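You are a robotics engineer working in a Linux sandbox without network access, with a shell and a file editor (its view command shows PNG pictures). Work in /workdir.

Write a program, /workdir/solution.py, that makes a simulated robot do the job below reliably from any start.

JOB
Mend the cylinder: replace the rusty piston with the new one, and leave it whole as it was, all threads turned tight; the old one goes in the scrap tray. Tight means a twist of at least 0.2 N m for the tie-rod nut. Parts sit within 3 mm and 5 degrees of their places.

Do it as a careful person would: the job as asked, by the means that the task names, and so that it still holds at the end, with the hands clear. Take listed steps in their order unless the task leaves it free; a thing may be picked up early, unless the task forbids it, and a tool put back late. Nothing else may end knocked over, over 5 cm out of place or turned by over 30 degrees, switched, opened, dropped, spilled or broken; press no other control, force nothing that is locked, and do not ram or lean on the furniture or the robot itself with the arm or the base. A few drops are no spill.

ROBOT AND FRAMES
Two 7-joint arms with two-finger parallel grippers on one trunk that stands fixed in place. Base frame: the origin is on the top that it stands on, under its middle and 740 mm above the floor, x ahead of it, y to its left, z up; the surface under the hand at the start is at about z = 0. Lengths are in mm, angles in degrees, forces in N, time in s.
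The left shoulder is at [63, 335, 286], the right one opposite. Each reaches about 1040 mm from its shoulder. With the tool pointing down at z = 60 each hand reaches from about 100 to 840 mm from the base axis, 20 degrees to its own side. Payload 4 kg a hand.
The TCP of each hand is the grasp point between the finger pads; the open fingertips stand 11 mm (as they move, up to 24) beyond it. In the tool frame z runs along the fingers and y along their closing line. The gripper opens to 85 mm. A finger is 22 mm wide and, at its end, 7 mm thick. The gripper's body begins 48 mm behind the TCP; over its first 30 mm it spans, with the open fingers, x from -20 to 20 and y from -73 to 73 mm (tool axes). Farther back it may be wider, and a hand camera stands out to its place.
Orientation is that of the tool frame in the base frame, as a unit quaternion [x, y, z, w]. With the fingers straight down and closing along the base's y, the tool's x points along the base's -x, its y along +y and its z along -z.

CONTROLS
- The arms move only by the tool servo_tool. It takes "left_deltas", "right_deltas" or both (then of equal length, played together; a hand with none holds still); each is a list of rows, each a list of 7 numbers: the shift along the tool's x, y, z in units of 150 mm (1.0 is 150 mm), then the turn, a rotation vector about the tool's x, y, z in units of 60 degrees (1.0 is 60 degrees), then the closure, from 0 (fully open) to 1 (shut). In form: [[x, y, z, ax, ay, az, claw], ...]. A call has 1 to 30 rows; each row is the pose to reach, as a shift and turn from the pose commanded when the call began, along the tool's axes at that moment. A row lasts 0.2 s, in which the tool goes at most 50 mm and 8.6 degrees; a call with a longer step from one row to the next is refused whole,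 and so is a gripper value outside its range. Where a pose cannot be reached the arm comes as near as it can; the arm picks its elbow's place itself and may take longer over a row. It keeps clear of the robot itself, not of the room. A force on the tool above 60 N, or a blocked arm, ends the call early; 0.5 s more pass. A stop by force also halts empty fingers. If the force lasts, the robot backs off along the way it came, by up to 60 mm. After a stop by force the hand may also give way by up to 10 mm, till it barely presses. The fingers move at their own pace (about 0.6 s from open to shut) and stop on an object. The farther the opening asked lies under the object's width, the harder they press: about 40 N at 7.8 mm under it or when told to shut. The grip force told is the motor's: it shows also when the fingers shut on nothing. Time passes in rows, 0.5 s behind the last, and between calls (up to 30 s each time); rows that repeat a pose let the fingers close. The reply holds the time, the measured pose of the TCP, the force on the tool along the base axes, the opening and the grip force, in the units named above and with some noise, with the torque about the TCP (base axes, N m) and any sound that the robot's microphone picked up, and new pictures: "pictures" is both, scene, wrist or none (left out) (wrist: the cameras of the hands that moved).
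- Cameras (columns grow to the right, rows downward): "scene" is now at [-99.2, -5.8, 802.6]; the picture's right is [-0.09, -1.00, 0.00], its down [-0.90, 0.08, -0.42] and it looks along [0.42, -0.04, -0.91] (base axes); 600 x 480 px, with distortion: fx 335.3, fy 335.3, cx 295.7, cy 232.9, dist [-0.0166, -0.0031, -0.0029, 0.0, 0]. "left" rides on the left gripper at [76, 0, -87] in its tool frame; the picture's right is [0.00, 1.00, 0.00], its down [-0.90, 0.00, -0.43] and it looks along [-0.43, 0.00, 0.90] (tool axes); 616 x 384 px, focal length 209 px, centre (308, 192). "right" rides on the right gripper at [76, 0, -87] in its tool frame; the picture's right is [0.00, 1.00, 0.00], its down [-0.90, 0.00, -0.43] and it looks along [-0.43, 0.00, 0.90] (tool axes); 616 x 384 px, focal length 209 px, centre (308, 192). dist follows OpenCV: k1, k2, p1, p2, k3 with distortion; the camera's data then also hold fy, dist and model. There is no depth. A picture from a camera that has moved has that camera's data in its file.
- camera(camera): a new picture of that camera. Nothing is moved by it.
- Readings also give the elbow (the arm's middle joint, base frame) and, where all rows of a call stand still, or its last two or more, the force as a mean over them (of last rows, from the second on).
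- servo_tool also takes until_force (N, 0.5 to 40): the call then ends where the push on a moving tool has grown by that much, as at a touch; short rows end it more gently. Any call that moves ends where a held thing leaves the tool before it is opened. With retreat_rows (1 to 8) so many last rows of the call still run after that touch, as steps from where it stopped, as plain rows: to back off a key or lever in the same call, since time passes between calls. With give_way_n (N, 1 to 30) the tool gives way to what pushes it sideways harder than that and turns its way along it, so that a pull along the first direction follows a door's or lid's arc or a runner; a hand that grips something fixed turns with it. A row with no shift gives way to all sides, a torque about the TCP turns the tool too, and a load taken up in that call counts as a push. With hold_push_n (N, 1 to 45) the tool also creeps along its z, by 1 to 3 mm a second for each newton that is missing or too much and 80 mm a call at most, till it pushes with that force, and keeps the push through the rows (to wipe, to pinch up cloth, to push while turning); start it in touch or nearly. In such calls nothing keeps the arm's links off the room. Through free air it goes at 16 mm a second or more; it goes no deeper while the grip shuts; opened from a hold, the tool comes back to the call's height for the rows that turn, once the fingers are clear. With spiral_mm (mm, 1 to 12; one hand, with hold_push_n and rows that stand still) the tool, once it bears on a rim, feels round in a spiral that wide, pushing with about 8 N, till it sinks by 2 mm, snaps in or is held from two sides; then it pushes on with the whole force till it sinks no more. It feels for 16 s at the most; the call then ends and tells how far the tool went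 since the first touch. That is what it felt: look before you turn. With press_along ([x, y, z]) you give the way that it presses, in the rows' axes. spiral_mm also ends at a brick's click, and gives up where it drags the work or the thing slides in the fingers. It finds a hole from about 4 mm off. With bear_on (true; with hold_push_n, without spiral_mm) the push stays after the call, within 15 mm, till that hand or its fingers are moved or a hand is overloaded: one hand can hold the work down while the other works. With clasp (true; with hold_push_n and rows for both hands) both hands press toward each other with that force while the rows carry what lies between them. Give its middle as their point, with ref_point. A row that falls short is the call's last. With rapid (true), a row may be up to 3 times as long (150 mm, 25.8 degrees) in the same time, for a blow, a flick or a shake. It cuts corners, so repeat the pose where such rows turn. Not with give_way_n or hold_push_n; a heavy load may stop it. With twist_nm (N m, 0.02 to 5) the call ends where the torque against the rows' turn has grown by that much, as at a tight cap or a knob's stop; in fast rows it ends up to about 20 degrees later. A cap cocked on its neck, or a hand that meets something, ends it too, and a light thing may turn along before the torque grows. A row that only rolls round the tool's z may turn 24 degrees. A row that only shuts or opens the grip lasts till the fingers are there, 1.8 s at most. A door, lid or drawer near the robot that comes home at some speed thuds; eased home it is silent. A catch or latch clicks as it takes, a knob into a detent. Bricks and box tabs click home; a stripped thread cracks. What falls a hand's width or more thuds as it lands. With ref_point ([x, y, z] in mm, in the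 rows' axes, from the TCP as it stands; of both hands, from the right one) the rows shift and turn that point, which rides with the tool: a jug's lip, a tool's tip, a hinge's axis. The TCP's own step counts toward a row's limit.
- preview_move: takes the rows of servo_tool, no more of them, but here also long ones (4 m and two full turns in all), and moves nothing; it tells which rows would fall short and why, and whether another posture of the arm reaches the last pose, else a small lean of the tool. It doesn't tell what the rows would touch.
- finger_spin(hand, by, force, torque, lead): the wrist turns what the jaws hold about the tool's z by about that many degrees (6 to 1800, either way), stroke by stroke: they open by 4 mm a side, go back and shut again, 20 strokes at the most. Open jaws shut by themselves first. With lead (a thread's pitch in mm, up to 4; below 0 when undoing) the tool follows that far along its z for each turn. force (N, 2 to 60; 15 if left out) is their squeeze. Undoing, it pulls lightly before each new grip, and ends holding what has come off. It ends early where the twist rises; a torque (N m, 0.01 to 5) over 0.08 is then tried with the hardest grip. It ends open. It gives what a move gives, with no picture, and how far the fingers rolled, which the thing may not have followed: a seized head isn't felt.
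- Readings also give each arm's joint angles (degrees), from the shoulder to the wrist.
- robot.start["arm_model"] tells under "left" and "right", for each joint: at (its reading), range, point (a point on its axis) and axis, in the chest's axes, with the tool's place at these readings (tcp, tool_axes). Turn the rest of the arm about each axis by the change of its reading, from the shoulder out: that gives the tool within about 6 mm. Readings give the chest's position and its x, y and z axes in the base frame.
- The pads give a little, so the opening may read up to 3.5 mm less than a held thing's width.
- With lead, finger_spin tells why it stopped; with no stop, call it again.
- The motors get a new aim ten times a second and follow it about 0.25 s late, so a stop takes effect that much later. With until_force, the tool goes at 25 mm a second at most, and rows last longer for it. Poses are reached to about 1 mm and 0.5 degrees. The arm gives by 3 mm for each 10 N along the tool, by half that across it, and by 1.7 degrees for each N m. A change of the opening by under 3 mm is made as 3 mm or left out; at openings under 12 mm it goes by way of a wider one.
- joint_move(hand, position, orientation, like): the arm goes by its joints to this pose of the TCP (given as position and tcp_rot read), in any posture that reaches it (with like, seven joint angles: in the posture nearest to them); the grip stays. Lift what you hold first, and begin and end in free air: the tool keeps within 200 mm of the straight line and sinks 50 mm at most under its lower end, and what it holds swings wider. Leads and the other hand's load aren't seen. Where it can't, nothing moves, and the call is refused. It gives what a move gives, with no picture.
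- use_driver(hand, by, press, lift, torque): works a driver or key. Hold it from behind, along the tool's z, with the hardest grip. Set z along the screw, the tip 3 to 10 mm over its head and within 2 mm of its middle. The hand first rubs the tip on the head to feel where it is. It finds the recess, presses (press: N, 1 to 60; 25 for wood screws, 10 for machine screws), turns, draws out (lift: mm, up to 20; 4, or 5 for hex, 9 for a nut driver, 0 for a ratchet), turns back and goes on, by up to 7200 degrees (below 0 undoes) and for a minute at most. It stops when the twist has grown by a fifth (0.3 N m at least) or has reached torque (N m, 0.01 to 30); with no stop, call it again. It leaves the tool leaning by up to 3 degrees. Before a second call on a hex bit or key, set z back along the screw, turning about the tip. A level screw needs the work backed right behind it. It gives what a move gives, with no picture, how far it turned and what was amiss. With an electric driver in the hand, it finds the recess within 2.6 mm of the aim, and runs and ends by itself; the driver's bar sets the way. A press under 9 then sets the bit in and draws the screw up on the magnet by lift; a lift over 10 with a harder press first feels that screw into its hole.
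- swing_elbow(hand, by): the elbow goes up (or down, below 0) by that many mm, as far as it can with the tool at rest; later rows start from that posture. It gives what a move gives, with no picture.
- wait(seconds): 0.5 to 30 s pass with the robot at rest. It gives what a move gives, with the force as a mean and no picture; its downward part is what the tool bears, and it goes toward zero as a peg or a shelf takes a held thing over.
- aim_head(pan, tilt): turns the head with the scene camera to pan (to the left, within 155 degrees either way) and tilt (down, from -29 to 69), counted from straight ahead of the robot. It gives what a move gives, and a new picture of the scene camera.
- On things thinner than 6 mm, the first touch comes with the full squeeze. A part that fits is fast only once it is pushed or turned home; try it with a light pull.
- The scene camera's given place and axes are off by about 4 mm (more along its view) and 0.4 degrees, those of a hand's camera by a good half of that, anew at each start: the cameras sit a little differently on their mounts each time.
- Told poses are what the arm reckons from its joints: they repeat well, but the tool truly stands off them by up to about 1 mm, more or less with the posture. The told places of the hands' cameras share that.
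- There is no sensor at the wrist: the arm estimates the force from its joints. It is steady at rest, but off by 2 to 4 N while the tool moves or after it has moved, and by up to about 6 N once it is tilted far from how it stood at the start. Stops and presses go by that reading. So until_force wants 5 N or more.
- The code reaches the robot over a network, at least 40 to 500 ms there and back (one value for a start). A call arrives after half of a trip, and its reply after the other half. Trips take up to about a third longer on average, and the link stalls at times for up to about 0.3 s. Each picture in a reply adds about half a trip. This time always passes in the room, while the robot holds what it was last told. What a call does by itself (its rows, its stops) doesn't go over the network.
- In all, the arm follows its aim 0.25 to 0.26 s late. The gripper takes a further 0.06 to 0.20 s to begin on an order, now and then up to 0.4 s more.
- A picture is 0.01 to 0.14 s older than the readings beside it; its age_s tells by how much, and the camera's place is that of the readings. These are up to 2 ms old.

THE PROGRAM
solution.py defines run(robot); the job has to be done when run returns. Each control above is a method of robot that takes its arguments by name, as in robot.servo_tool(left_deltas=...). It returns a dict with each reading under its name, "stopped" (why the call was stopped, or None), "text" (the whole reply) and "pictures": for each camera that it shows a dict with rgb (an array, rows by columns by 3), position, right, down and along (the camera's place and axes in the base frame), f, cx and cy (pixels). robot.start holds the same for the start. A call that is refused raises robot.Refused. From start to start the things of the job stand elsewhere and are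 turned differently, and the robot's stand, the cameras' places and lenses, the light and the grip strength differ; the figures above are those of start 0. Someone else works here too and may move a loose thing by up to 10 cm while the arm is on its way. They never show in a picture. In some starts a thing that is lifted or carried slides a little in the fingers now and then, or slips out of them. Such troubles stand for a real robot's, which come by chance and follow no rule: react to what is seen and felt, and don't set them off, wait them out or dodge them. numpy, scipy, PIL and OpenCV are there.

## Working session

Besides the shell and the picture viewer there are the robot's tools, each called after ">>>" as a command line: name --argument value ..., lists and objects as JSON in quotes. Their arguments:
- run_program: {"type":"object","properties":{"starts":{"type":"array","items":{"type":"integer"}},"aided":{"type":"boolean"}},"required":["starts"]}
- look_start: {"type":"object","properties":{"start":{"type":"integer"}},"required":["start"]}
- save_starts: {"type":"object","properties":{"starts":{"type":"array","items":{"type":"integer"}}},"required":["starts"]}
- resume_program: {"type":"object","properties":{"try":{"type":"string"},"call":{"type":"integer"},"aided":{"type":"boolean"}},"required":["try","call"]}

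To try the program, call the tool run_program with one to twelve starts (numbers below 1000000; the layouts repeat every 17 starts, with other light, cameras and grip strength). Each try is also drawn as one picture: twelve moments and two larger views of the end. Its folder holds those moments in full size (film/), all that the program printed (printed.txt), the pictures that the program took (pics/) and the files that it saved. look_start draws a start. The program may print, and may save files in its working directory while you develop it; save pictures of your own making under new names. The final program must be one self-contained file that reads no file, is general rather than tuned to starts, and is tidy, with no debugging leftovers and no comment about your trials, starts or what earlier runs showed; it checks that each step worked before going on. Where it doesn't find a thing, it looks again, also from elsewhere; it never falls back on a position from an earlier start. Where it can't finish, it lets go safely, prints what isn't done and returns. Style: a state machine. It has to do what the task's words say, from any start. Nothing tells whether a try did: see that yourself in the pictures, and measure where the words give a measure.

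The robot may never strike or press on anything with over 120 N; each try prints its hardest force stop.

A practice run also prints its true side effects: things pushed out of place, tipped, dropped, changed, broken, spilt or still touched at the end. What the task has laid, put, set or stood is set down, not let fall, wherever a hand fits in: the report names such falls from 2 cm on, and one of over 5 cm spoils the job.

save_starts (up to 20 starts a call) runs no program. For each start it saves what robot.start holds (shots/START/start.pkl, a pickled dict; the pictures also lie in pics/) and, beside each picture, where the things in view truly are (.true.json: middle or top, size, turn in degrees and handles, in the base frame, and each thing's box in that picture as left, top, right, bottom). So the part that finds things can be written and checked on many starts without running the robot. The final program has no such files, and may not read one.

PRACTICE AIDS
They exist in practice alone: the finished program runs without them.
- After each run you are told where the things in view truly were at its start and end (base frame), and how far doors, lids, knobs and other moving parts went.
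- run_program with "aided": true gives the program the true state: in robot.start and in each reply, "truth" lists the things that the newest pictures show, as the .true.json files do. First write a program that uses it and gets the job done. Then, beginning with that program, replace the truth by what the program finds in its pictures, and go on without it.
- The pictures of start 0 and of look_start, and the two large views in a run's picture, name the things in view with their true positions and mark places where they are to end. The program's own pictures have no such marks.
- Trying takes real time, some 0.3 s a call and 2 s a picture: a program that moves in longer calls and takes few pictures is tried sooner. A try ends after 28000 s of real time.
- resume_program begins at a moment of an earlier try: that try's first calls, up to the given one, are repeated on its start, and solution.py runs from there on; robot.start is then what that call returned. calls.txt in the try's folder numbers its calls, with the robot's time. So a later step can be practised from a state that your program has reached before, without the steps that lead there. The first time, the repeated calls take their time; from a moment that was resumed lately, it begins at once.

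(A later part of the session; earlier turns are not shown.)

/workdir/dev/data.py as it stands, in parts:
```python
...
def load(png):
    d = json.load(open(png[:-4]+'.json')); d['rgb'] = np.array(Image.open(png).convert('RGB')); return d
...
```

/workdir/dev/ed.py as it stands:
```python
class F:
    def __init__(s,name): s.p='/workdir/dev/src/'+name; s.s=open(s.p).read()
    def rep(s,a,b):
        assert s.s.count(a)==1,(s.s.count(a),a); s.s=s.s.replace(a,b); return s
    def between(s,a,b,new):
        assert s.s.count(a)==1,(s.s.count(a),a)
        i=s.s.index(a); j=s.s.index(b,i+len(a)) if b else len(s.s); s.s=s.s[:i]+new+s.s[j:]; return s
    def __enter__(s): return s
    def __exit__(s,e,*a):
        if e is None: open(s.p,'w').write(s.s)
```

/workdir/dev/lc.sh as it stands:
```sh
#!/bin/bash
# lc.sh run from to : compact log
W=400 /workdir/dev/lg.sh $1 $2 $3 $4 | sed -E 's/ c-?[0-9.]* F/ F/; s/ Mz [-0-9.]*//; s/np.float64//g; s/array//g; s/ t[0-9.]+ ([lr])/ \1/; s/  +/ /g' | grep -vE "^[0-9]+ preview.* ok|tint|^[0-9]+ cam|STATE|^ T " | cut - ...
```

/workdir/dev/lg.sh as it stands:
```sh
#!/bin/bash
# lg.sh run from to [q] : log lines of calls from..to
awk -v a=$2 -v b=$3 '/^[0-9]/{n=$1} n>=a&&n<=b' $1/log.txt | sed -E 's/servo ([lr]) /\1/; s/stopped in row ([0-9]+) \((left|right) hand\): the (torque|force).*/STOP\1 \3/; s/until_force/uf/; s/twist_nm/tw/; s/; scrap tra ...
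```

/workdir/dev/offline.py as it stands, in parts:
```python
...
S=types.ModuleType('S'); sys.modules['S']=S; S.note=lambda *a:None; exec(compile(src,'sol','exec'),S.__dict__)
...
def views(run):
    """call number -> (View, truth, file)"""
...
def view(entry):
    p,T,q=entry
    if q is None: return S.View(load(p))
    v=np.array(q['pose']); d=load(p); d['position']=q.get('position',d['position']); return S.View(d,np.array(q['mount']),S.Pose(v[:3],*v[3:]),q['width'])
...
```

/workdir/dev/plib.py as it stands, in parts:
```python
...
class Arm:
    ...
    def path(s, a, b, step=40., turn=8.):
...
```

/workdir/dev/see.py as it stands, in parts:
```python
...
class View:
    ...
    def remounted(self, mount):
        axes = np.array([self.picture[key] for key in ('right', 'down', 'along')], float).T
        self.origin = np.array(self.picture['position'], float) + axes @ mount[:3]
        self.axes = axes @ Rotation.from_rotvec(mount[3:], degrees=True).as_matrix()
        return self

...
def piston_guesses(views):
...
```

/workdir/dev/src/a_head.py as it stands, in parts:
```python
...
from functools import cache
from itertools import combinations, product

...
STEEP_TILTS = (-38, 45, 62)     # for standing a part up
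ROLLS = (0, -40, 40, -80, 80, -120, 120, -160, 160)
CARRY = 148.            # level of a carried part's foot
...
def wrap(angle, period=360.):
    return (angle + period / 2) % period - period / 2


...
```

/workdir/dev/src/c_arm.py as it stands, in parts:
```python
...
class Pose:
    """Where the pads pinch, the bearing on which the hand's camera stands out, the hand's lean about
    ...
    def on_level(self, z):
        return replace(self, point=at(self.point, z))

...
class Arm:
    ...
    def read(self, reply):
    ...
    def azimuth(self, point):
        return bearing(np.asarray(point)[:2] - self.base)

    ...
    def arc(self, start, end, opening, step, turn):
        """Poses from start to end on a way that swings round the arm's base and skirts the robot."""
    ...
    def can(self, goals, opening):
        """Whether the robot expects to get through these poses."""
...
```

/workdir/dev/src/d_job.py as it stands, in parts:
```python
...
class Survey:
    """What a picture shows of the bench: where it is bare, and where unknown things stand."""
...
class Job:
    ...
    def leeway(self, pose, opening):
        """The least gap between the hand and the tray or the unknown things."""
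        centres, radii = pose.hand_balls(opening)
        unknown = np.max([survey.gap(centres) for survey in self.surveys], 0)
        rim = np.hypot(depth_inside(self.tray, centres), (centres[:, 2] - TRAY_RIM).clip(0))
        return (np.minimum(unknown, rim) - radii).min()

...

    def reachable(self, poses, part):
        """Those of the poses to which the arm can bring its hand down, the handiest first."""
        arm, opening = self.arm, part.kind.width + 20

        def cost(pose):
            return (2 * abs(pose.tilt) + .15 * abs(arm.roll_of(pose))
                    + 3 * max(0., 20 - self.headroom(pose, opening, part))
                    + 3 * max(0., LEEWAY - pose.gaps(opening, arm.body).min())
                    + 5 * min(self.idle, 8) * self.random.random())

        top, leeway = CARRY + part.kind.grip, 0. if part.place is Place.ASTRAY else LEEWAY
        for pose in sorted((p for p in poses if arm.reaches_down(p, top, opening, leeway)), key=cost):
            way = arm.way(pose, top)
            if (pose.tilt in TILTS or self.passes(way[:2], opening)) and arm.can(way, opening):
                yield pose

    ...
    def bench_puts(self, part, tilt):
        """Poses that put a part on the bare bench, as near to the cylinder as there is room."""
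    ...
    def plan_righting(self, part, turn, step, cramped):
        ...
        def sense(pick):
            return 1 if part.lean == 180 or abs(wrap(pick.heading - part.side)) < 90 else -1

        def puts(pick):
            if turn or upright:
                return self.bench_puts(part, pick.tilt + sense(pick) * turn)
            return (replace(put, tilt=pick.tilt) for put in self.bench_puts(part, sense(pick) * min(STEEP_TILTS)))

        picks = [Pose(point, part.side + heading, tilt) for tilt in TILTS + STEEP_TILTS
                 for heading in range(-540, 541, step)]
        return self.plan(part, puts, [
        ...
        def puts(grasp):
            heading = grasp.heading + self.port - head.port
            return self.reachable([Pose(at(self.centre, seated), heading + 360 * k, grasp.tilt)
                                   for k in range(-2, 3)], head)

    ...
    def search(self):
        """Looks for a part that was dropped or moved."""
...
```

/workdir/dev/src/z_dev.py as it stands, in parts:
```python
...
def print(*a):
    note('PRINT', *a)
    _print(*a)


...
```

View /tmp/a.png

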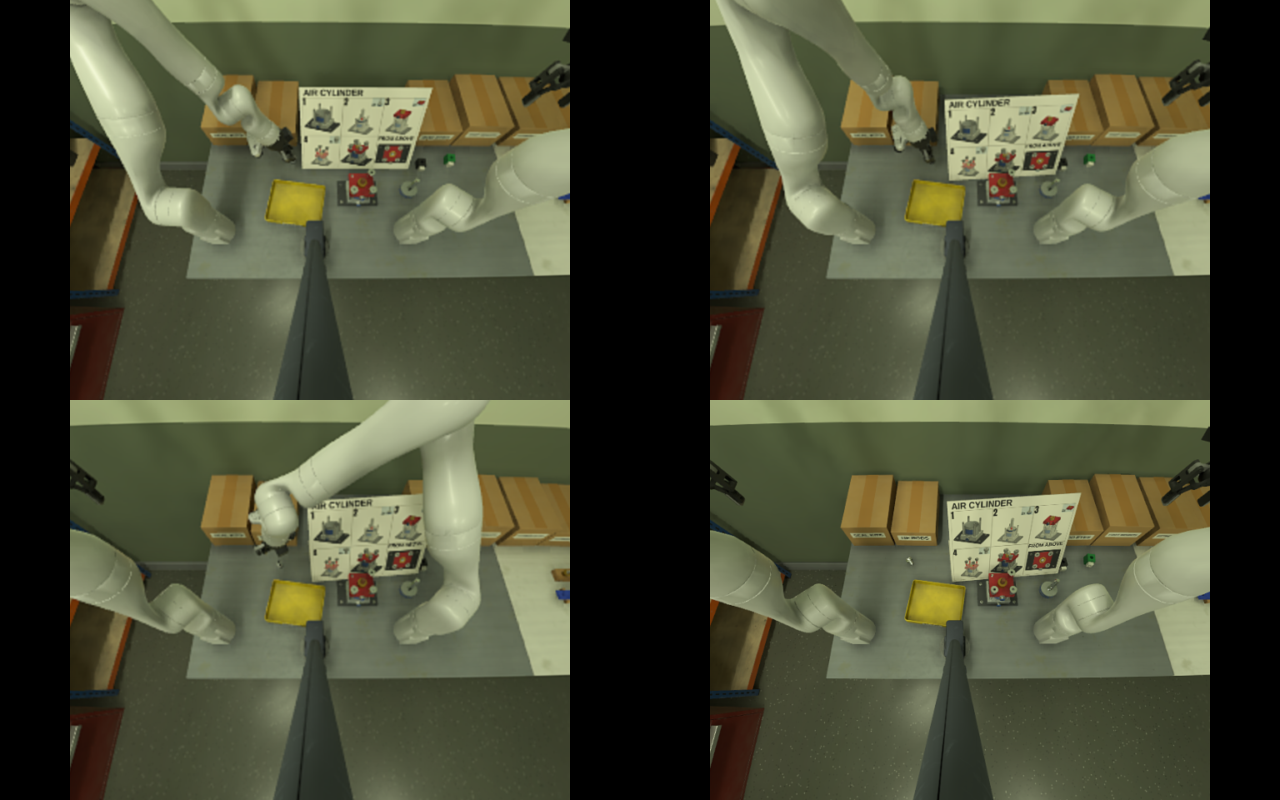

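```bash
cd /workdir && dev/lc.sh runs/041_start319 147 188; dev/lc.sh runs/041_start319 213 255; grep -n -E "^ *(16[0-9]|17[0-9]|22[0-9]|23[0-9]) " runs/041_start319/calls.txt | cut -c1-60 | head -50
```

```text
147 t300.8 joint l p 281.9 539.4 388.9 h-0.3 t-0.2 F 1 -2.2 0.5 w 85.2 0 
149 l n=22 o=66 p 336.7 114.5 135.9 h-37.8 t12.1 F 0.6 -2.4 1 w 66 0.1 
152 l n=21 o=85 p 280.1 540.7 390.1 h-0.2 t0.1 F 1.2 -2.3 0.6 w 85.2 0.1 
153 t312.5 joint l p 280.6 540.2 389.7 h-0.3 t-0.1 F 1.1 -2.3 1.3 w 85.2 0 
155 r n=30 o=66 p 329.9 105.7 203.5 h-41.8 t16.3 F 1.4 -0.1 -0.7 w 66.4 0.1 
156 r n=3 o=66 p 335.4 114.9 135.2 h-41.7 t22 F 0.8 0 0.1 w 66.4 0.1 
# examine [335.78 114.72] 2 []
# astray 0.82 [345.18 86.51 2.95] ((178.66653976884552), 110.85066793211548)
159 r n=30 o=85 p 351.2 -493.4 376.7 h-6.2 t3.3 F -0.2 -0.9 -0.8 w 85.2 0.1 
160 r n=4 o=85 p 278.5 -539.8 389.4 h-0.3 t0.1 F 0.7 0.6 0.4 w 85.2 0.1 
161 t333.9 joint r p 278.8 -539.9 389.4 h-0.3 t-0 F 0.2 0.5 0.4 w 85.2 0.1 
# righting 180 0 [345.18 86.51 27.95 110.85 -22. 0. ] [ 323.88 139.12 21. -155.88 -22. 0. ]
165 l n=27 o=42 p 347.3 87.6 57.3 h110.9 t-22.1 F 0.8 -2.9 1.8 w 42.4 0.1 
166 l n=1 o=42 p 344.7 85.5 56.4 h110.8 t-22.1 F 0.3 -2.4 0.7 w 42.4 0 
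167 l n=1 o=42 p 344.7 85.5 56.3 h110.8 t-22.1 F 0.3 -2.2 0.6 w 42.4 0.2 
168 l n=1 o=42 p 344.8 86.7 56.2 h110.8 t-22 F -0.1 -2.8 0.7 w 42.4 0.2 
169 luf=9 n=6 o=42 p 345.9 86.3 28.1 h110.8 t-22.1 F 0.9 -1.6 -0.1 w 42.4 0 
170 l n=2 o=0 p 344.9 86.2 28.3 h110.8 t-22.1 F 1.3 -2 -0.6 w 14.8 51.1 
171 luf=20 n=3 o=0 p 345.6 86.6 39.1 h110.8 t-22 F 2.6 -1.2 -2.3 w 14.8 50.9 
172 l n=7 o=0 p 345.4 87.1 169.4 h110.8 t-22 F 1.3 -1.7 -1.4 w 14.8 50.6 
173 l n=30 o=0 p 332.2 124.1 177.6 h-109.8 t-18.3 F 6.3 -4.4 19 w 14.8 51.1 
174 l n=6 o=0 p 323.2 138 169.1 h-155.8 t-22.1 F 1 -3.3 -0.7 w 14.8 50.5 
175 l n=6 o=0 p 323.6 138.8 65.4 h-155.8 t-22 F 1.9 -2.4 -0.5 w 14.8 50.8 
176 luf=9 n=7 o=0 p 323.4 138.6 34.3 h-155.8 t-22 F 1.2 -2.7 -0.7 w 14.8 51.1 
177 luf=7 n=18 o=0 p 323.6 138.4 28.4 h-155.8 t-22 F 0.8 -2.9 2.9 w 14.8 51.4 STOP6 force
178 l n=2 o=35 p 323.7 138.4 28.4 h-155.8 t-22 F 1 -2.9 2.5 w 34.8 0 
179 l n=2 o=35 p 323.4 138.5 53.1 h-155.8 t-22 F 1.2 -2 -1.1 w 34.8 0 
181 l n=11 o=66 p 323.4 138.4 135 h-136 t0.1 F 2 -2.8 1.3 w 66 0 
184 l n=14 o=66 p 324.1 138.8 134.8 h-66.1 t22.1 F 0.7 -2.4 0.6 w 66 0.1 
187 l n=23 o=66 p 324.1 138.4 135.3 h64 t12.1 F 1.5 -1.1 1.3 w 66 0.1 
# examine [323.71 138.36] 3 []
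# astray 0.79 [323.07 138.25 0.9 ] ((178.7235609441535), -171.37604578179648)
213 t433.8 joint l p 280.9 539.5 389.8 h-0.2 t0.2 F 1 -3 -0.4 w 85.2 0.1 
215 l n=22 o=66 p 335.7 114.3 136.1 h-37.9 t11.9 F 0.3 -3.1 1.1 w 66 0.1 
218 l n=21 o=85 p 280 540.1 390.1 h-0.1 t0.2 F 0.3 -2.2 -0.8 w 85.2 0 
219 t447.1 joint l p 279.9 540.3 389.9 h-0.1 t0.2 F 0.4 -1.6 -1.4 w 85.2 0.1 
221 r n=30 o=66 p 329.7 106.9 202.6 h-42 t8.9 F 0.5 -0.4 -0.3 w 66 0.1 
222 r n=3 o=66 p 335.8 115.8 135.4 h-41.9 t11.7 F 0.2 0.3 0.2 w 66.4 0.2 
# examine [336.21 115.39] 2 []
# astray 0.79 [341.52 89.77 0.04] ((178.2084619392251), 104.9892538380325)
225 r n=30 o=85 p 353.1 -493.1 378.5 h-6 t2 F 0.5 -0.8 0.3 w 85.2 0 
226 r n=4 o=85 p 280.1 -539.3 391.2 h-0.1 t0.6 F 0.8 0.5 -0.6 w 85.2 0.2 
227 t467.5 joint r p 280.4 -539.3 391 h-0.2 t0.5 F 0.9 0.3 -0.1 w 85.2 0.1 
# righting 180 0 [341.52 89.77 25.04 104.99 -12. 0. ] [ 323.88 139.12 21. -155.88 -12. 0. ]
231 l n=26 o=42 p 341.5 90.1 53.1 h104.9 t-11.8 F 0.5 -0.5 -0.7 w 41.6 0.1 
232 luf=9 n=6 o=42 p 341.3 89.7 25.4 h104.9 t-11.8 F -0.8 -1.3 0.5 w 41.6 0 
233 l n=2 o=0 p 341.2 89.7 25.4 h104.9 t-11.9 F -0.9 -1.4 0.4 w 15.9 51.2 
234 luf=20 n=3 o=0 p 342.3 89.5 36.2 h104.9 t-11.9 F -1 -1.9 -2.8 w 15.9 50.7 
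235 l n=7 o=0 p 341.7 90 169.7 h104.9 t-11.9 F 0.6 -3.4 -0.9 w 15.9 50.9 
236 l n=30 o=0 p 326.3 131.9 168.6 h-118.6 t-11.9 F 1.3 -2.3 -0.2 w 15.9 51.3 
237 l n=5 o=0 p 323.8 139 168.1 h-155.6 t-12.2 F 0.5 -2.5 -1.6 w 15.9 51.1 
238 l n=6 o=0 p 323.9 138.7 66 h-155.6 t-12.3 F 1 -2.7 1 w 15.9 51.2 
239 luf=9 n=7 o=0 p 324.3 138.7 34.9 h-155.6 t-12.3 F 0.5 -3 0.3 w 15.9 50.4 
240 luf=7 n=18 o=0 p 324.1 138.8 25.4 h-155.5 t-12.2 F 0 -3.4 0.7 w 15.9 51 STOP8 force
241 l n=2 o=35 p 324.2 138.8 25.4 h-155.5 t-12.2 F 0.4 -3.5 0.4 w 34.8 0 
242 l n=2 o=35 p 324.7 138.9 53.2 h-155.5 t-12.2 F -0.1 -2.7 -1 w 34.8 0.1 
244 l n=11 o=66 p 324.2 137.9 134.8 h-136 t-0.2 F 0.5 -2.2 2.1 w 66.8 0 
247 l n=25 o=85 p 281.2 540.9 389.8 h-0.3 t0.1 F 1.3 -2.9 -1.3 w 85.2 0.2 
248 t509.4 joint l p 281.6 540.6 389.4 h-0.5 t0 F 1.5 -3 -1.3 w 85.2 0 
250 r n=30 o=66 p 312.2 118.9 222.1 h-39.3 t7.1 F 0.6 0.9 -0.1 w 66.4 0 
251 r n=4 o=66 p 323.2 138.5 135.4 h-39.4 t12.1 F 1 0.7 0.1 w 66.4 0 
254 r n=18 o=66 p 324.2 139.5 134.3 h60.6 t11.8 F 0.7 -1.3 -0.8 w 66 0.1 
# examine [324.22 138.78] 3 []
# astray 0.71 [323.74 137.96 0. ] ((179.52495340517726), 160.6607667542308)
160:160 332.1 s servo_tool
161:161 333.9 s joint_move
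162:162 334.2 s preview_move
163:163 335.5 s preview_move
164:164 335.7 s preview_move
165:165 342.0 s servo_tool
166:166 342.8 s servo_tool
167:167 343.7 s servo_tool
168:168 344.5 s servo_tool
169:169 346.4 s servo_tool
170:170 347.9 s servo_tool
171:171 349.1 s servo_tool
172:172 351.2 s servo_tool
173:173 357.8 s servo_tool
174:174 359.7 s servo_tool
175:175 361.6 s servo_tool
176:176 363.6 s servo_tool
177:177 365.4 s servo_tool
178:178 366.7 s servo_tool
179:179 367.7 s servo_tool
220:220 447.3 s preview_move
221:221 453.9 s servo_tool
222:222 455.2 s servo_tool
223:223 455.3 s camera
224:224 458.1 s preview_move
225:225 464.8 s servo_tool
226:226 466.2 s servo_tool
227:227 467.5 s joint_move
228:228 467.6 s preview_move
229:229 468.8 s preview_move
230:230 469.1 s preview_move
231:231 475.1 s servo_tool
232:232 477.0 s servo_tool
233:233 478.4 s servo_tool
234:234 479.6 s servo_tool
235:235 481.7 s servo_tool
236:236 488.3 s servo_tool
237:237 489.9 s servo_tool
238:238 491.8 s servo_tool
239:239 493.8 s servo_tool
```

```bash
cd /workdir && cat dev/src/z_dev.py; cat dev/build.sh; ls dev; ls runs | tail -50 | tr '\n' ' '
```

```text
# ---------------------------------------------------------------- development only
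import json as _json, traceback as _tb
np.set_printoptions(precision=2, suppress=True, linewidth=250)
_log = open('log.txt', 'w', buffering=1)
_print = print


def note(*a):
    if not a: return
    _print('#', *[round(float(x), 2) if isinstance(x, float) else str(x).replace('\n', '') for x in a], file=_log)


def print(*a):
    note('PRINT', *a)
    _print(*a)


class _Proxy:
    def __init__(s, robot):
        s.r, s.start, s.Refused, s.n, s.hand, s.truth = robot, robot.start, robot.Refused, 0, 'left', open('truth.jsonl', 'w', buffering=1)

    def __getattr__(s, name):
        def call(**kw):
            s.n += 1
            s.hand = kw.get('hand') or next((k[:-7] for k in kw if k.endswith('_deltas')), s.hand)
            if kw.get('camera') in ('left', 'right'): s.hand = kw['camera']
            rows = kw.get(s.hand + '_deltas')
            args = ' '.join(f'{k}={v}' for k, v in kw.items() if not k.endswith('_deltas') and k not in ('position', 'orientation', 'like', 'hand'))
            if rows: args += f' n={len(rows)} o={85 * (1 - rows[-1][6]):.0f}'
            try:
                r = getattr(s.r, name)(**kw)
            except s.Refused as e:
                _print(s.n, name, args, 'REFUSED', e, file=_log); raise
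            h = s.hand
            extra = ' | '.join(l for l in r['text'].split('\n') if not l.startswith(('time_s', 'left_', 'right_', 'chest', 'head pan', h + ' joints allow', 'stopped')))
            if name == 'preview_move':
                _print(s.n, 'preview', h[0], args, ('SHORT ' + extra[:150]) if 'would fall short' in r['text'] else 'ok', file=_log)
            elif name == 'camera' or h + '_position' not in r:
                _print(s.n, name, args, file=_log)
            else:
                A = Rotation.from_quat(r[h + '_tcp_rot']).as_matrix()
                p = np.array(r[h + '_position']) + PINCH * A[:, 2]
                e = Rotation.from_matrix(A @ FLIP).as_euler('ZXY', degrees=True)
                _print(s.n, f"t{r['time_s']}", name[:5], h[0], args, 'p %.1f %.1f %.1f h%.1f t%.1f c%.1f' % (*p, e[0], -e[2], e[1]), 'F', *r[h + '_ft_force'], 'Mz', r[h + '_moment'][2],
                       'w', r[h + '_grip_width'], r[h + '_grip_force'], 'q', *[int(q) for q in r[h + '_joint angles']], (r['stopped'] or '')[:40], extra[:200], file=_log)
            if r.get('pictures'):
                T = [t for t in r.get('truth', []) if any(k in t['name'] for k in ('nut', 'head', 'piston', 'tray'))]
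                _print(_json.dumps(dict(n=s.n, cam=list(r['pictures']), truth=T)), file=s.truth)
                if T: _print('  T', '; '.join('%s %s y%s t%s' % (t['name'].replace('tie-rod ', '').replace('cylinder ', '').replace(' piston', ''), ','.join('%g' % x for x in t.get('centre', t.get('top'))), t.get('yaw'), t.get('tilt')) for t in T), file=_log)
            return r
        return call


_run, _look = run, Arm.look


def _logged_look(self):
    view = _look(self)
    _print(_json.dumps(dict(n=self.robot.n, pose=self.pose.values.tolist(), width=self.width, mount=list(self.mount), position=list(view.picture['position']))), file=self.robot.truth)
    return view


Arm.look = _logged_look


def run(robot):
    try:
        _run(_Proxy(robot))
    except Exception:
        note(_tb.format_exc().replace('\n', ' || '))
        _print(_tb.format_exc()[-600:])


def _yaws(job):
    r = job.robot.camera(camera=job.arm.name)
    out = []
    for nut in job.nuts:
        T = [t for t in r.get('truth', []) if 'nut' in t['name'] and span(t['centre'], nut.rod) < 5]
        out.append(T[0].get('yaw') if T else None)
    return out


_inspect, _fit_nut = Job.inspect, Job.fit_nut


def _fit_nut_logged(self):
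    _fit_nut(self)
    if min(n.tightened for n in self.nuts) >= 1 and len({n.tightened for n in self.nuts}) == 1 and 'truth' in self.robot.start:
        self.look_from(self.centre, TRAVEL + 20)
        note('yaws', *_yaws(self))


def _inspect_checked(self):
    if 'truth' in self.robot.start and not getattr(self, 'spun', False):
        self.spun = True
        arm = self.arm
        for nut in self.nuts:
            self.lower_round(nut, nut.grasp(nut.high, 0), NUT.width + 9)
            self.close_on(nut)
            self.wind(nut, nut.high - 80)
            nut.undone = 0
            arm.grip(NUT.width + 9)
            arm.slide(TRAVEL)
        self.look_from(self.centre, TRAVEL + 20)
        note('spun', *_yaws(self))
    _inspect(self)


Job.inspect, Job.fit_nut = _inspect_checked, _fit_nut_logged


# ---- snapshots, to resume from
import pickle as _pickle, os as _os
_search = Job.search
RESUME = None


def _search_saved(self):
    if RESUME: return _search(self)
    robot, holders = self.robot, [self, *self.arms]
    for h in holders: h.robot = None
    surveys, overviews, self.surveys, self.overviews = self.surveys, self.overviews, [], []
    kinds = {k: globals()[k] for k in ('NUT', 'HEAD', 'PISTON', 'PORT')}
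    state = dict(vars(self), arms=[dict(vars(a), pose=a.pose.values, aim=a.aim.values) for a in self.arms], arm=self.arms.index(self.arm) if self.arm else None, main=self.arms.index(self.main))
    flat = lambda p: dict(vars(p), kind=next(k for k in kinds if kinds[k] is p.kind), place=p.place.name)
    state.update(nuts=[flat(n) for n in self.nuts], head=flat(self.head), old=flat(self.old), new=flat(self.new), overviews=[(v.picture, v.pose and v.pose.values, v.opening, v.origin, v.axes) for v in overviews] if not _os.path.exists('views.pkl') else [])
    if state['overviews']: _pickle.dump(state.pop('overviews'), open('views.pkl', 'wb'))
    _pickle.dump(state, open(f'job_{robot.n}.pkl', 'wb'))
    for h in holders: h.robot = robot
    self.surveys, self.overviews = surveys, overviews
    _search(self)


_search_saved.__name__ = 'search'
Job.search = _search_saved


def restore(job, folder, call):
    state, robot = _pickle.load(open(f'{folder}/job_{call}.pkl', 'rb')), job.robot
    pose = lambda v: Pose(v[:3], *v[3:])
    part = lambda cls, d: cls(**dict(d, kind=globals()[d['kind']], place=Place[d['place']]))
    arms = []
    for d in state['arms']:
        arm = Arm.__new__(Arm)
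        vars(arm).update(d, robot=robot, pose=pose(d['pose']), aim=pose(d['aim']))
        arms.append(arm)
    vars(job).update(state, robot=robot, arms=arms, arm=None if state['arm'] is None else arms[state['arm']], main=arms[state['main']],
                     nuts=[part(Nut, d) for d in state['nuts']], head=part(Part, state['head']), old=part(Part, state['old']), new=part(Part, state['new']))
    job.overviews = []
    for picture, p, opening, origin, axes in _pickle.load(open(f'{folder}/views.pkl', 'rb')):
        view = View(picture, pose=None if p is None else pose(p), opening=opening)
        view.origin, view.axes = origin, axes
        job.overviews.append(view)
    first = [(job.centre, 62., 130.), (job.centre, 90., 15.), (piston_guesses(job.overviews[:3])[0], 41., 100.)]
    job.surveys = [Survey(view, job.centre, first, job.tray) for view in job.overviews]
    robot.n, job.idle, job.failures = call, 0, 0


_init = Job.__init__


def _init_resumed(self, robot):
    if not RESUME:
        return _init(self, robot)
    self.robot = robot
    restore(self, *RESUME)
    self.survey = lambda: None


Job.__init__ = _init_resumed
#!/bin/bash
# build.sh dev | final | drop "QUOTA" "CHANCE"
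cd /workdir/dev/src
if [ "$1" = final ]; then
  cat a_head.py b_see.py b_lie.py c_arm.py d_job.py | grep -vE '^\s*note\(' > /workdir/solution.py
else
  cat a_head.py b_see.py b_lie.py c_arm.py d_job.py z_dev.py > /workdir/solution.py
fi
if [ "$1" = drop ]; then
  cat z_drop.py >> /workdir/solution.py
  echo "QUOTA, CHANCE = dict($2), dict($3)" >> /workdir/solution.py
fi
if [ "$1" = flip ]; then cat z_flip.py >> /workdir/solution.py; echo "MODE = '$2'" >> /workdir/solution.py; fi
if [ "$1" = resume ]; then echo "RESUME = '/workdir/runs/$2', $3" >> /workdir/solution.py; cat z_resume.py >> /workdir/solution.py; fi
python3 -m py_compile /workdir/solution.py && python3 -m pyflakes /workdir/solution.py 2>/dev/null; wc -l /workdir/solution.py; rm -rf /workdir/__pycache__
build.sh
data.py
ed.py
exp.sh
falls.py
headsets.py
kin.py
lc.sh
lg.sh
lib0.py
mock.py
mont.py
nt.sh
offline.py
pic.py
plib.py
pp.sh
probe1.py
see.py
sm.sh
src
src_bak1
src_bak2
src_bak3
src_bak4
033_start220 034_start220 035_start240 035_start241 035_start242 035_start243 035_start244 035_start245 035_start246 035_start247 035_start248 035_start249 035_start250 035_start251 036_start252 036_start253 036_start254 036_start255 036_start256 036_start257 036_start258 036_start259 036_start260 036_start264 036_start268 036_start274 037_start0 038_start253 039_start0 039_start244 040_start275 040_start276 040_start277 040_start278 040_start279 040_start280 040_start281 040_start282 040_start283 040_start284 040_start285 040_start291 041_start292 041_start294 041_start298 041_start300 041_start302 041_start308 041_start319 041_start325 
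```

```bash
cd /workdir && cat dev/offline.py | head -60; ls runs/040_start275/pics | head -12; head -c 700 runs/040_start275/pics/$(ls runs/040_start275/pics | grep json | head -1); echo; sed -n 1,40p runs/040_start275/log.txt | cut -c1-170; grep -n "pose" runs/040_start275/truth.jsonl | head -3 | cut -c1-300
```

```text
import sys, pickle, time; sys.path.insert(0,'/workdir/dev')
from data import *
src=''.join(open('/workdir/dev/src/'+f).read() for f in ('a_head.py','b_see.py','b_lie.py','c_arm.py','d_job.py'))
import types
S=types.ModuleType('S'); sys.modules['S']=S; S.note=lambda *a:None; exec(compile(src,'sol','exec'),S.__dict__)
np.set_printoptions(precision=2, suppress=True, linewidth=200)
import cv2
def views(run):
    """call number -> (View, truth, file)"""
    f=[p for p in pics(run) if not os.path.basename(p).startswith('000')]
    L=[json.loads(l) for l in open(run+'/truth.jsonl')]
    cams=[l for l in L if 'cam' in l]; poses={l['n']:l for l in L if 'pose' in l}
    assert len(f)==len(cams),(len(f),len(cams))
    out={}
    for p,c in zip(f,cams):
        out[c['n']]=(p,c['truth'],poses.get(c['n']))
    return out
def view(entry):
    p,T,q=entry
    if q is None: return S.View(load(p))
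    v=np.array(q['pose']); d=load(p); d['position']=q.get('position',d['position']); return S.View(d,np.array(q['mount']),S.Pose(v[:3],*v[3:]),q['width'])
def tr(entry,name): return [t for t in entry[1] if name in t['name']]
000_left.json
000_left.png
000_right.json
000_right.png
000_scene.json
000_scene.png
009_scene.json
009_scene.png
010_left.json
010_left.png
011_right.json
011_right.png
{"position": [444.2, 411.6, 377.5], "right": [0.0006, 1.0, -0.0003], "down": [0.9025, -0.0004, 0.4305], "along": [0.4305, -0.0005, -0.9025], "f": 209.2, "cx": 308.0, "cy": 192.0, "age_s": 0.025}
# STATE SURVEY
1 preview l  n=13 o=85 ok
2 t6.2 servo l  n=26 o=85 p 279.6 539.7 389.6 h0.0 t0.1 c0.1 F 1.6 -0.2 -0.9 Mz 0.12 w 85.1 0.1 q -12 -2 30 91 1 90 42  
3 t8.7 joint l  p 279.8 539.8 389.7 h0.2 t0.0 c0.1 F -0.6 -0.6 -2.0 Mz 0.02 w 85.1 0.1 q -43 -1 0 90 0 91 43  
4 preview r  n=13 o=85 ok
5 t14.6 servo r  n=24 o=85 p 279.2 -540.4 389.8 h-0.3 t0.1 c0.0 F 1.6 0.0 0.0 Mz -0.17 w 85.1 0.1 q 5 -3 46 91 2 91 40  
6 t17.9 joint r  p 279.1 -540.8 389.6 h-0.6 t-0.1 c-0.1 F 0.5 0.5 1.4 Mz -0.13 w 85.1 0.0 q -40 -1 3 90 0 91 43  
7 t19.4 aim_h r pan=0 tilt=69 p 279.0 -540.7 389.6 h-0.6 t-0.1 c-0.1 F 0.7 0.4 1.3 Mz -0.13 w 85.1 0.0 q -40 -1 3 90 0 91 43  
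  T new 384,25,50 y-171.0 t0; head 247,39,92 y-90.0 t0; nut 223,70,108 y-90.0 t0; nut 223,8,108 y-90.0 t0; nut 285,70,108 y-90.0 t0; nut 285,8,108 y-90.0 t0; rusty 254,39
8 camera camera=left
  T new 384,25,50 y-171.0 t0; head 247,39,92 y-90.0 t0; nut 223,70,108 y-90.0 t0; nut 223,8,108 y-90.0 t0; nut 285,70,108 y-90.0 t0; nut 285,8,108 y-90.0 t0; rusty 254,39
9 camera camera=right
  T new 384,25,50 y-171.0 t0; head 247,39,92 y-90.0 t0; nut 223,70,108 y-90.0 t0; nut 223,8,108 y-90.0 t0; nut 285,70,108 y-90.0 t0; nut 285,8,108 y-90.0 t0; rusty 254,39
# STATE MEASURE
10 preview r  n=14 o=66 ok
11 t27.4 servo r  n=27 o=66 p 255.1 42.2 321.4 h62.5 t0.3 c-0.2 F 0.2 0.6 1.3 Mz -0.24 w 66.4 0.1 q 31 20 -43 82 14 82 -13  
12 camera camera=right
  T new 384,25,50 y-171.0 t0; head 247,39,92 y-90.0 t0; nut 223,70,108 y-90.0 t0; nut 223,8,108 y-90.0 t0; nut 285,70,108 y-90.0 t0; nut 285,8,108 y-90.0 t0; rusty 254,39
13 t30.9 joint r  p 255.4 42.5 321.6 h62.5 t0.4 c0.0 F -1.0 -0.9 -0.8 Mz -0.08 w 65.9 0.0 q 60 14 -2 84 0 80 0  
14 preview r  n=4 o=66 ok
15 t33.1 servo r  n=5 o=66 p 251.6 38.7 239.9 h62.5 t-0.1 c-0.2 F -0.8 -0.5 0.7 Mz 0.03 w 65.9 0.1 q 60 17 -2 95 1 66 -1  
16 camera camera=right
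  T new 384,25,50 y-171.0 t0; head 247,39,92 y-90.0 t0; nut 223,70,108 y-90.0 t0; nut 223,8,108 y-90.0 t0; nut 285,70,108 y-90.0 t0; nut 285,8,108 y-90.0 t0; rusty 254,39
17 preview r  n=9 o=66 ok
18 t37.9 servo r  n=17 o=66 p 252.6 40.3 169.0 h-57.6 t-0.1 c-0.1 F 0.0 1.2 1.9 Mz 0.04 w 65.9 0.1 q 78 23 22 103 -10 55 -109  
19 camera camera=right
  T new 384,25,50 y-171.0 t0; head 247,39,92 y-90.0 t0; nut 223,70,108 y-90.0 t0; nut 223,8,108 y-90.0 t0; nut 285,70,108 y-90.0 t0; nut 285,8,108 y-90.0 t0; rusty 254,39
20 preview r  n=6 o=66 ok
21 t41.6 servo r  n=11 o=66 p 252.9 39.7 170.8 h22.6 t-0.1 c-0.3 F -0.7 -0.3 0.7 Mz -0.15 w 66.4 0.1 q 65 22 4 102 -1 55 -37  
22 camera camera=right
  T new 384,25,50 y-171.0 t0; head 247,39,92 y-90.0 t0; nut 223,70,108 y-90.0 t0; nut 223,8,108 y-90.0 t0; nut 285,70,108 y-90.0 t0; nut 285,8,108 y-90.0 t0; rusty 254,39
23 preview r  n=6 o=66 ok
24 t45.5 servo r  n=11 o=66 p 252.6 39.9 170.2 h102.8 t0.2 c-0.3 F 1.5 -0.7 1.1 Mz -0.24 w 65.9 0.0 q 51 23 -15 102 7 54 32  
25 camera camera=right
  T new 384,25,50 y-171.0 t0; head 247,39,92 y-90.0 t0; nut 223,70,108 y-90.0 t0; nut 223,8,108 y-90.0 t0; nut 285,70,108 y-90.0 t0; nut 285,8,108 y-90.0 t0; rusty 254,39
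26 preview r  n=6 o=66 ok
27 t49.1 servo r  n=11 o=66 p 252.2 39.1 169.8 h-177.5 t-0.0 c0.0 F -1.1 0.1 -0.6 Mz -0.06 w 65.9 0.0 q 37 26 -34 102 17 56 103  
28 camera camera=right
  T new 384,25,50 y-171.0 t0; head 247,39,92 y-90.0 t0; nut 223,70,108 y-90.0 t0; nut 223,8,108 y-90.0 t0; nut 285,70,108 y-90.0 t0; nut 285,8,108 y-90.0 t0; rusty 254,39
# calibrated [ 2.91 -0.42 -1.15 -0.06 -0.1  -0.14] [254.27  38.89] 0.09 0.18 -179.91
3:{"n": 8, "pose": [279.79994800026003, 539.8259998700006, 389.70002599987, 0.22918304165708037, 0.00022918243050380345, 0.11459106246459683], "width": 85.1, "mount": [0.0, 0.0, 0.0, 0.0, 0.0, 0.0], "position": [355.3009435952821, 539.6282023589881, 489.59952820235895]}
5:{"n": 9, "pose": [279.07387070549095, -540.8258693015288, 389.60005199859603, -0.5728384375868316, -0.11401582836590793, -0.1151614850031711], "width": 85.1, "mount": [0.0, 0.0, 0.0, 0.0, 0.0, 0.0], "position": [355.17211415291786, -541.1868123560663, 489.04821469820314]}
7:{"n": 12, "pose": [255.0666636678512, 42.240466015923715, 321.4002339076065, 62.5165133272629, 0.2938140045871799, -0.1783488977175343], "width": 66.4, "mount": [0.0, 0.0, 0.0, 0.0, 0.0, 0.0], "position": [289.40426881381853, 109.35662633259864, 421.3870325221538]}
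```

```bash
cd /workdir && cat > dev/ways.py <<'E'
from offline import *
import re, glob
class R:
    def __init__(s): 
        s.start=pickle.load(open('/workdir/shots/0/start.pkl','rb'))
def job_of(run):
    V=views(run); log=open(run+'/log.txt').read().split('\n')
    job=S.Job(R())
    keys=sorted(V)[:4]; vs=[view(V[k]) for k in keys]
    m=re.search(r'# calibrated \[(.*?)\] \[(.*?)\]', '\n'.join(log))
    vs[3].remounted(np.array(m[1].split(),float))
    job.centre=np.array(m[2].split(),float)
    job.tray=next(t for t in map(S.tray_outline,vs) if t is not None)
    first=[(job.centre,62.,130.),(job.centre,90.,15.),(S.piston_guesses(vs[:3])[0],41.,100.)]
    job.surveys=[S.Survey(v,job.centre,first,job.tray) for v in vs]
    return job,log
if __name__=='__main__':
  for run in sorted(sum([glob.glob('/workdir/runs/'+p) for p in sys.argv[1:]],[])):
    job,log=job_of(run); last={}; out=[]; state=''
    for l in log:
        if 'STATE' in l: state=l.split()[-1]
        m=re.match(r'(\d+) t\S+ (servo|joint) ([lr]) .* p (\S+) (\S+) (\S+) h(\S+) t(\S+) c\S+ F (\S+) (\S+) (\S+) Mz \S+ w (\S+) (\S+) q.* (-?\d+)  ?',l)
        if not m: continue
        arm=job.arms[m[3]=='r']; p=np.array(m.groups()[3:6],float)
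        q7=float(re.search(r' q((?: -?\d+){7})',l)[1].split()[-1])
        exp=arm.azimuth(p)-arm.side*q7
        pose=S.Pose(p,exp+S.wrap(float(m[7])-exp),float(m[8])); w=float(m[12]); held=float(m[13])>20
        a=last.get(m[3]); last[m[3]]=pose
        if a is None or min(a.z,pose.z)<160 or max(a.z,pose.z)>280 or not held: continue
        way=arm.arc(a,pose,w,50,15)
        lee=min(job.leeway(x,w) for x in way); l0=job.leeway(a,w)
        if lee<min(0,l0-5): out.append(f'{m[1]}:{state[:10]} t{pose.tilt:.0f} {lee:.0f}({l0:.0f})')
    print(os.path.basename(run), int(run.split('start')[1])%17, ' | '.join(out),flush=True)
E
cd dev && (python3 ways.py '035_*' > /tmp/w1 & python3 ways.py '036_*' > /tmp/w2 & python3 ways.py '040_*' >/tmp/w3 & python3 ways.py '041_*' > /tmp/w4; wait); cat /tmp/w[1-4] | cut -c1-260
```

```text
035_start240 2 
035_start241 3 
035_start242 4 
035_start243 5 200:REMOVE_NUT t0 -5(82) | 325:FIT_NUT t0 -6(18) | 485:FIT_NUT t-0 -7(13)
035_start244 6 
035_start245 7 
035_start246 8 
035_start247 9 205:REMOVE_NUT t0 -0(77) | 454:FIT_NUT t-0 -2(14)
035_start248 10 
035_start249 11 202:REMOVE_NUT t0 -24(58) | 492:FIT_NUT t-0 -14(12)
035_start250 12 
035_start251 13 70:REMOVE_NUT t-0 -56(-19) | 789:RETRIEVE t32 -41(-22) | 915:REMOVE_NUT t-0 -39(38) | 1016:FIT_PISTON t12 -19(51) | 1035:FIT_PISTON t12 -18(22) | 1040:FIT_PISTON t12 -18(54) | 1071:FIT_PISTON t-32 -25(18) | 1112:FIT_NUT t0 -56(26) | 1163:RETRIE
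036_start252 14 200:REMOVE_NUT t0 -19(56) | 441:FIT_NUT t0 -10(15)
036_start253 15 
036_start254 16 
036_start255 0 
036_start256 1 
036_start257 2 
036_start258 3 
036_start259 4 
036_start260 5 
036_start264 9 204:REMOVE_NUT t0 -2(71) | 488:FIT_NUT t0 -2(17)
036_start268 13 70:REMOVE_NUT t-0 -56(-13) | 116:REMOVE_NUT t-0 -56(56) | 161:REMOVE_NUT t-0 -29(44) | 256:FIT_PISTON t12 -19(54) | 275:FIT_PISTON t22 -18(28) | 333:FIT_NUT t0 -38(-9) | 389:FIT_NUT t-0 -56(26) | 443:FIT_NUT t-0 -29(48)
036_start274 2 
040_start275 3 
040_start276 4 
040_start277 5 319:FIT_NUT t-0 -10(20) | 503:RETRIEVE t-12 -4(27)
040_start278 6 
040_start279 7 
040_start280 8 203:REMOVE_NUT t0 -12(71) | 497:FIT_NUT t0 -12(14)
040_start281 9 
040_start282 10 
040_start283 11 201:REMOVE_NUT t0 -26(56)
040_start284 12 
040_start285 13 70:REMOVE_NUT t0 -56(-16) | 115:REMOVE_NUT t0 -47(53) | 159:REMOVE_NUT t0 -56(38) | 304:FIT_NUT t-0 -56(17) | 358:FIT_NUT t0 -47(15) | 413:FIT_NUT t-0 -33(23)
040_start291 2 
041_start292 3 
041_start294 5 264:RETRIEVE t-32 -12(73)
041_start298 9 
041_start300 11 162:RETRIEVE t0 -56(-45) | 730:FIT_NUT t-0 -7(31)
041_start302 13 
041_start308 2 
041_start319 13 100:RETRIEVE t0 -4(9) | 173:RETRIEVE t-18 -46(4) | 236:RETRIEVE t-12 -38(0) | 275:RETRIEVE t-0 -18(20)
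041_start325 2 
```

```bash
cd /workdir && python3 - <<'E'
from PIL import Image
import glob, numpy as np
rows=[]
for r in ['036_start268','040_start285','035_start251','041_start302']:
    fs=sorted(glob.glob(f'runs/{r}/film/*.png'))
    a=Image.open(fs[1]).convert('RGB').crop((190,60,510,260)); b=Image.open(fs[-1]).convert('RGB').crop((190,60,510,260))
    d=np.clip(np.abs(np.asarray(a,int)-np.asarray(b,int))*3,0,255).astype('uint8')
    rows.append(np.hstack([a,b,d]))
Image.fromarray(np.vstack(rows)).save('/tmp/a.png')
E
```

```text
(no output)
```

View /tmp/a.png

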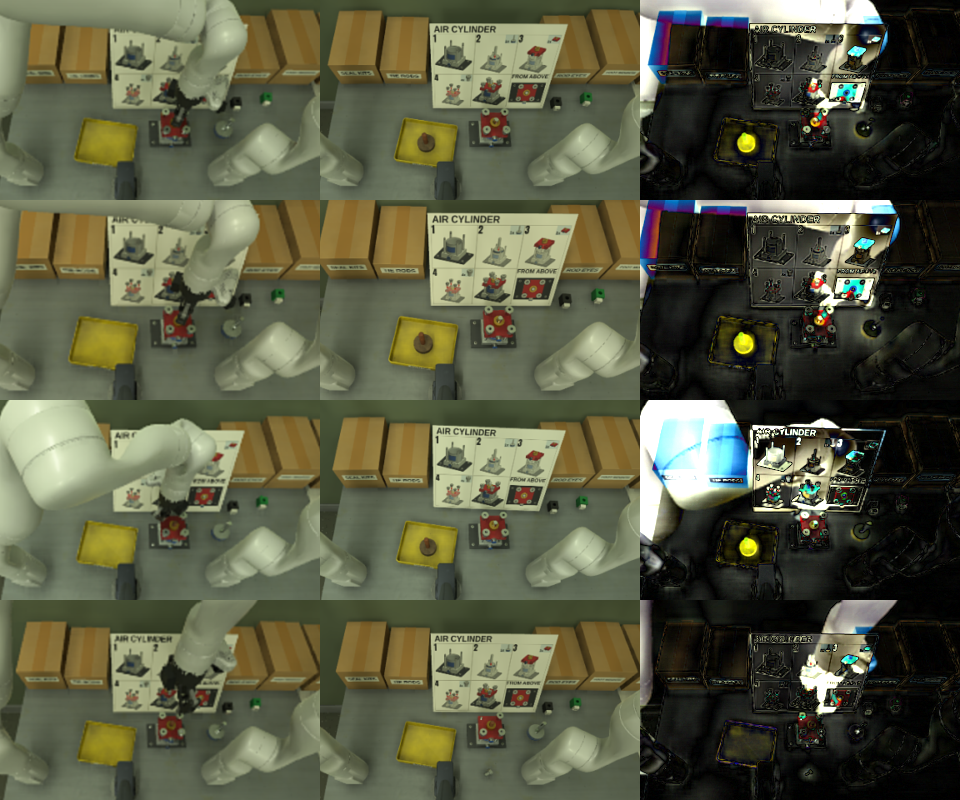

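```bash
cd /workdir && cp -r dev/src dev/src_bak5 && cat dev/src/z_drop.py && python3 - <<'E'
exec(open('/workdir/dev/ed.py').read())
with F('a_head.py') as f:
    f.rep('from itertools import combinations, product','from itertools import combinations, islice, product')
with F('d_job.py') as f:
    f.rep('''        def puts(pick):
            if turn or upright:
                return self.bench_puts(part, pick.tilt + sense(pick) * turn)
            return (replace(put, tilt=pick.tilt) for put in self.bench_puts(part, sense(pick) * min(STEEP_TILTS)))
''','''        def puts(pick):
            if turn or upright:
                poses = self.bench_puts(part, pick.tilt + sense(pick) * turn)
            else:
                poses = (replace(put, tilt=pick.tilt) for put in self.bench_puts(part, sense(pick) * min(STEEP_TILTS)))
            return sorted(islice(poses, len(ROLLS)), key=lambda put: self.hazard(part, pick, put))
''')
    f.rep('''    def reachable(self, poses, part):
''','''    def hazard(self, part, pick, put):
        """How far the hand may swing into unknown things as it carries a part; endless if the arm can't do it."""
        arm, opening, level = self.arm, part.kind.width, CARRY + part.kind.grip
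        start, end = pick.on_level(level), put.on_level(level)
        if not arm.can([*arm.way(start, level), end], opening):
            return np.inf
        return max(0., *(-self.leeway(pose, opening) for pose in arm.arc(start, end, opening, 50, 15)))

    def reachable(self, poses, part):
''')
E
awk 'length>120' dev/src/[a-d]_*.py; dev/build.sh resume 041_start319 147; cat dev/src/z_resume.py
```

```text
# ---- deliberate drops, to practise the recovery
_play = Arm.play
_state = {}


def _dropping_play(self, steps, **options):
    if not _state:
        _state.update(rng=np.random.default_rng(int(self.robot.start['pictures']['left']['rgb'].sum())), left=dict(QUOTA))
    rng, kind = _state['rng'], self.load and ('piston' if self.load < 20 else 'nut' if self.load < 28 else 'head')
    moving = kind and span(steps[0][0].point, steps[-1][0].point) > 30
    if kind and not options and _state['left'][kind] > 0 and rng.random() < (CHANCE[kind] if moving else CHANCE[kind] / 3):
        _state['left'][kind] -= 1
        k = int(rng.integers(0, len(steps)))
        note('DROP', kind)
        hold = steps[-1][1]
        steps = [(p, o if i < k else self.load + 15) for i, (p, o) in enumerate(steps[:k + 4])]
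        steps += steps[-1:] * 2 + [(steps[-1][0], hold)] * 4
    return _play(self, steps, **options)


Arm.play = _dropping_play

_next = Job.next_state


def _next_state(self):
    state = _next(self)
    if _state and not any(_state['left'].values()) and state not in (State.SEARCH, State.RETRIEVE) and not any(p.fell for p in self.parts):
        return State.DONE
    return state


Job.next_state = _next_state
MOST_FAILURES = 6
1916 /workdir/solution.py

_next3 = Job.next_state
Job.next_state = lambda self: _next3(self) if _next3(self) in (State.SEARCH, State.RETRIEVE) else State.DONE
MOST_FAILURES = 4
```

>>> resume_program --try "041_start319" --call 147 --aided true

```text
start 319: the program ran to its end; ended at 618 s after 211 calls; force stops 0; side effects: none; picture: runs/042_start319/film.png
truly, at the start (base frame, mm): new piston middle [215.0, -356.0, 50.0], turned -142.0 degrees; cylinder head middle [197.0, -161.0, 92.0], turned -90.0 degrees; tie-rod nut middle [173.0, -130.0, 108.0], turned -90.0 degrees; tie-rod nut middle [173.0, -192.0, 108.0], turned -90.0 degrees; tie-rod nut middle [235.0, -130.0, 108.0], turned -90.0 degrees; tie-rod nut middle [235.0, -192.0, 108.0], turned -90.0 degrees; rusty piston middle [204.0, -161.0, 80.0], turned -90.0 degrees; scrap tray top [163.0, 67.0, 4.0], turned -99.0 degrees; stock carton middle [549.0, -658.0, 65.0], turned -90.0 degrees; green solenoid middle [339.0, -541.0, 16.0], turned -99.0 degrees; stock carton middle [549.0, -478.0, 50.0], turned -90.0 degrees; cylinder leaflet middle [404.0, -161.0, 133.0], turned -90.0 degrees; black solenoid middle [319.0, -421.0, 16.0], turned -93.0 degrees; stock carton middle [549.0, -856.0, 60.0], turned -90.0 degrees; stock carton middle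 [549.0, 156.0, 45.0], turned -91.0 degrees
truly, at the end (base frame, mm): new piston middle [215.0, -356.0, 50.0], turned -142.0 degrees; cylinder head middle [197.0, -161.0, 92.0], turned -90.0 degrees; tie-rod nut middle [173.0, -130.0, 108.0], turned -90.0 degrees; tie-rod nut middle [173.0, -192.0, 108.0], turned -90.0 degrees; tie-rod nut middle [-37.0, 176.0, 14.0], turned -36.0 degrees; tie-rod nut middle [235.0, -192.0, 108.0], turned -90.0 degrees; rusty piston middle [204.0, -161.0, 80.0], turned -90.0 degrees; scrap tray top [160.0, 68.0, 4.0], turned -98.0 degrees; green solenoid middle [339.0, -541.0, 16.0], turned -99.0 degrees; black solenoid middle [319.0, -421.0, 16.0], turned -93.0 degrees; stock carton middle [549.0, -658.0, 65.0], turned -90.0 degrees; stock carton middle [549.0, -478.0, 50.0], turned -90.0 degrees
retrieve: the arm falls short
The cylinder is mended.
```

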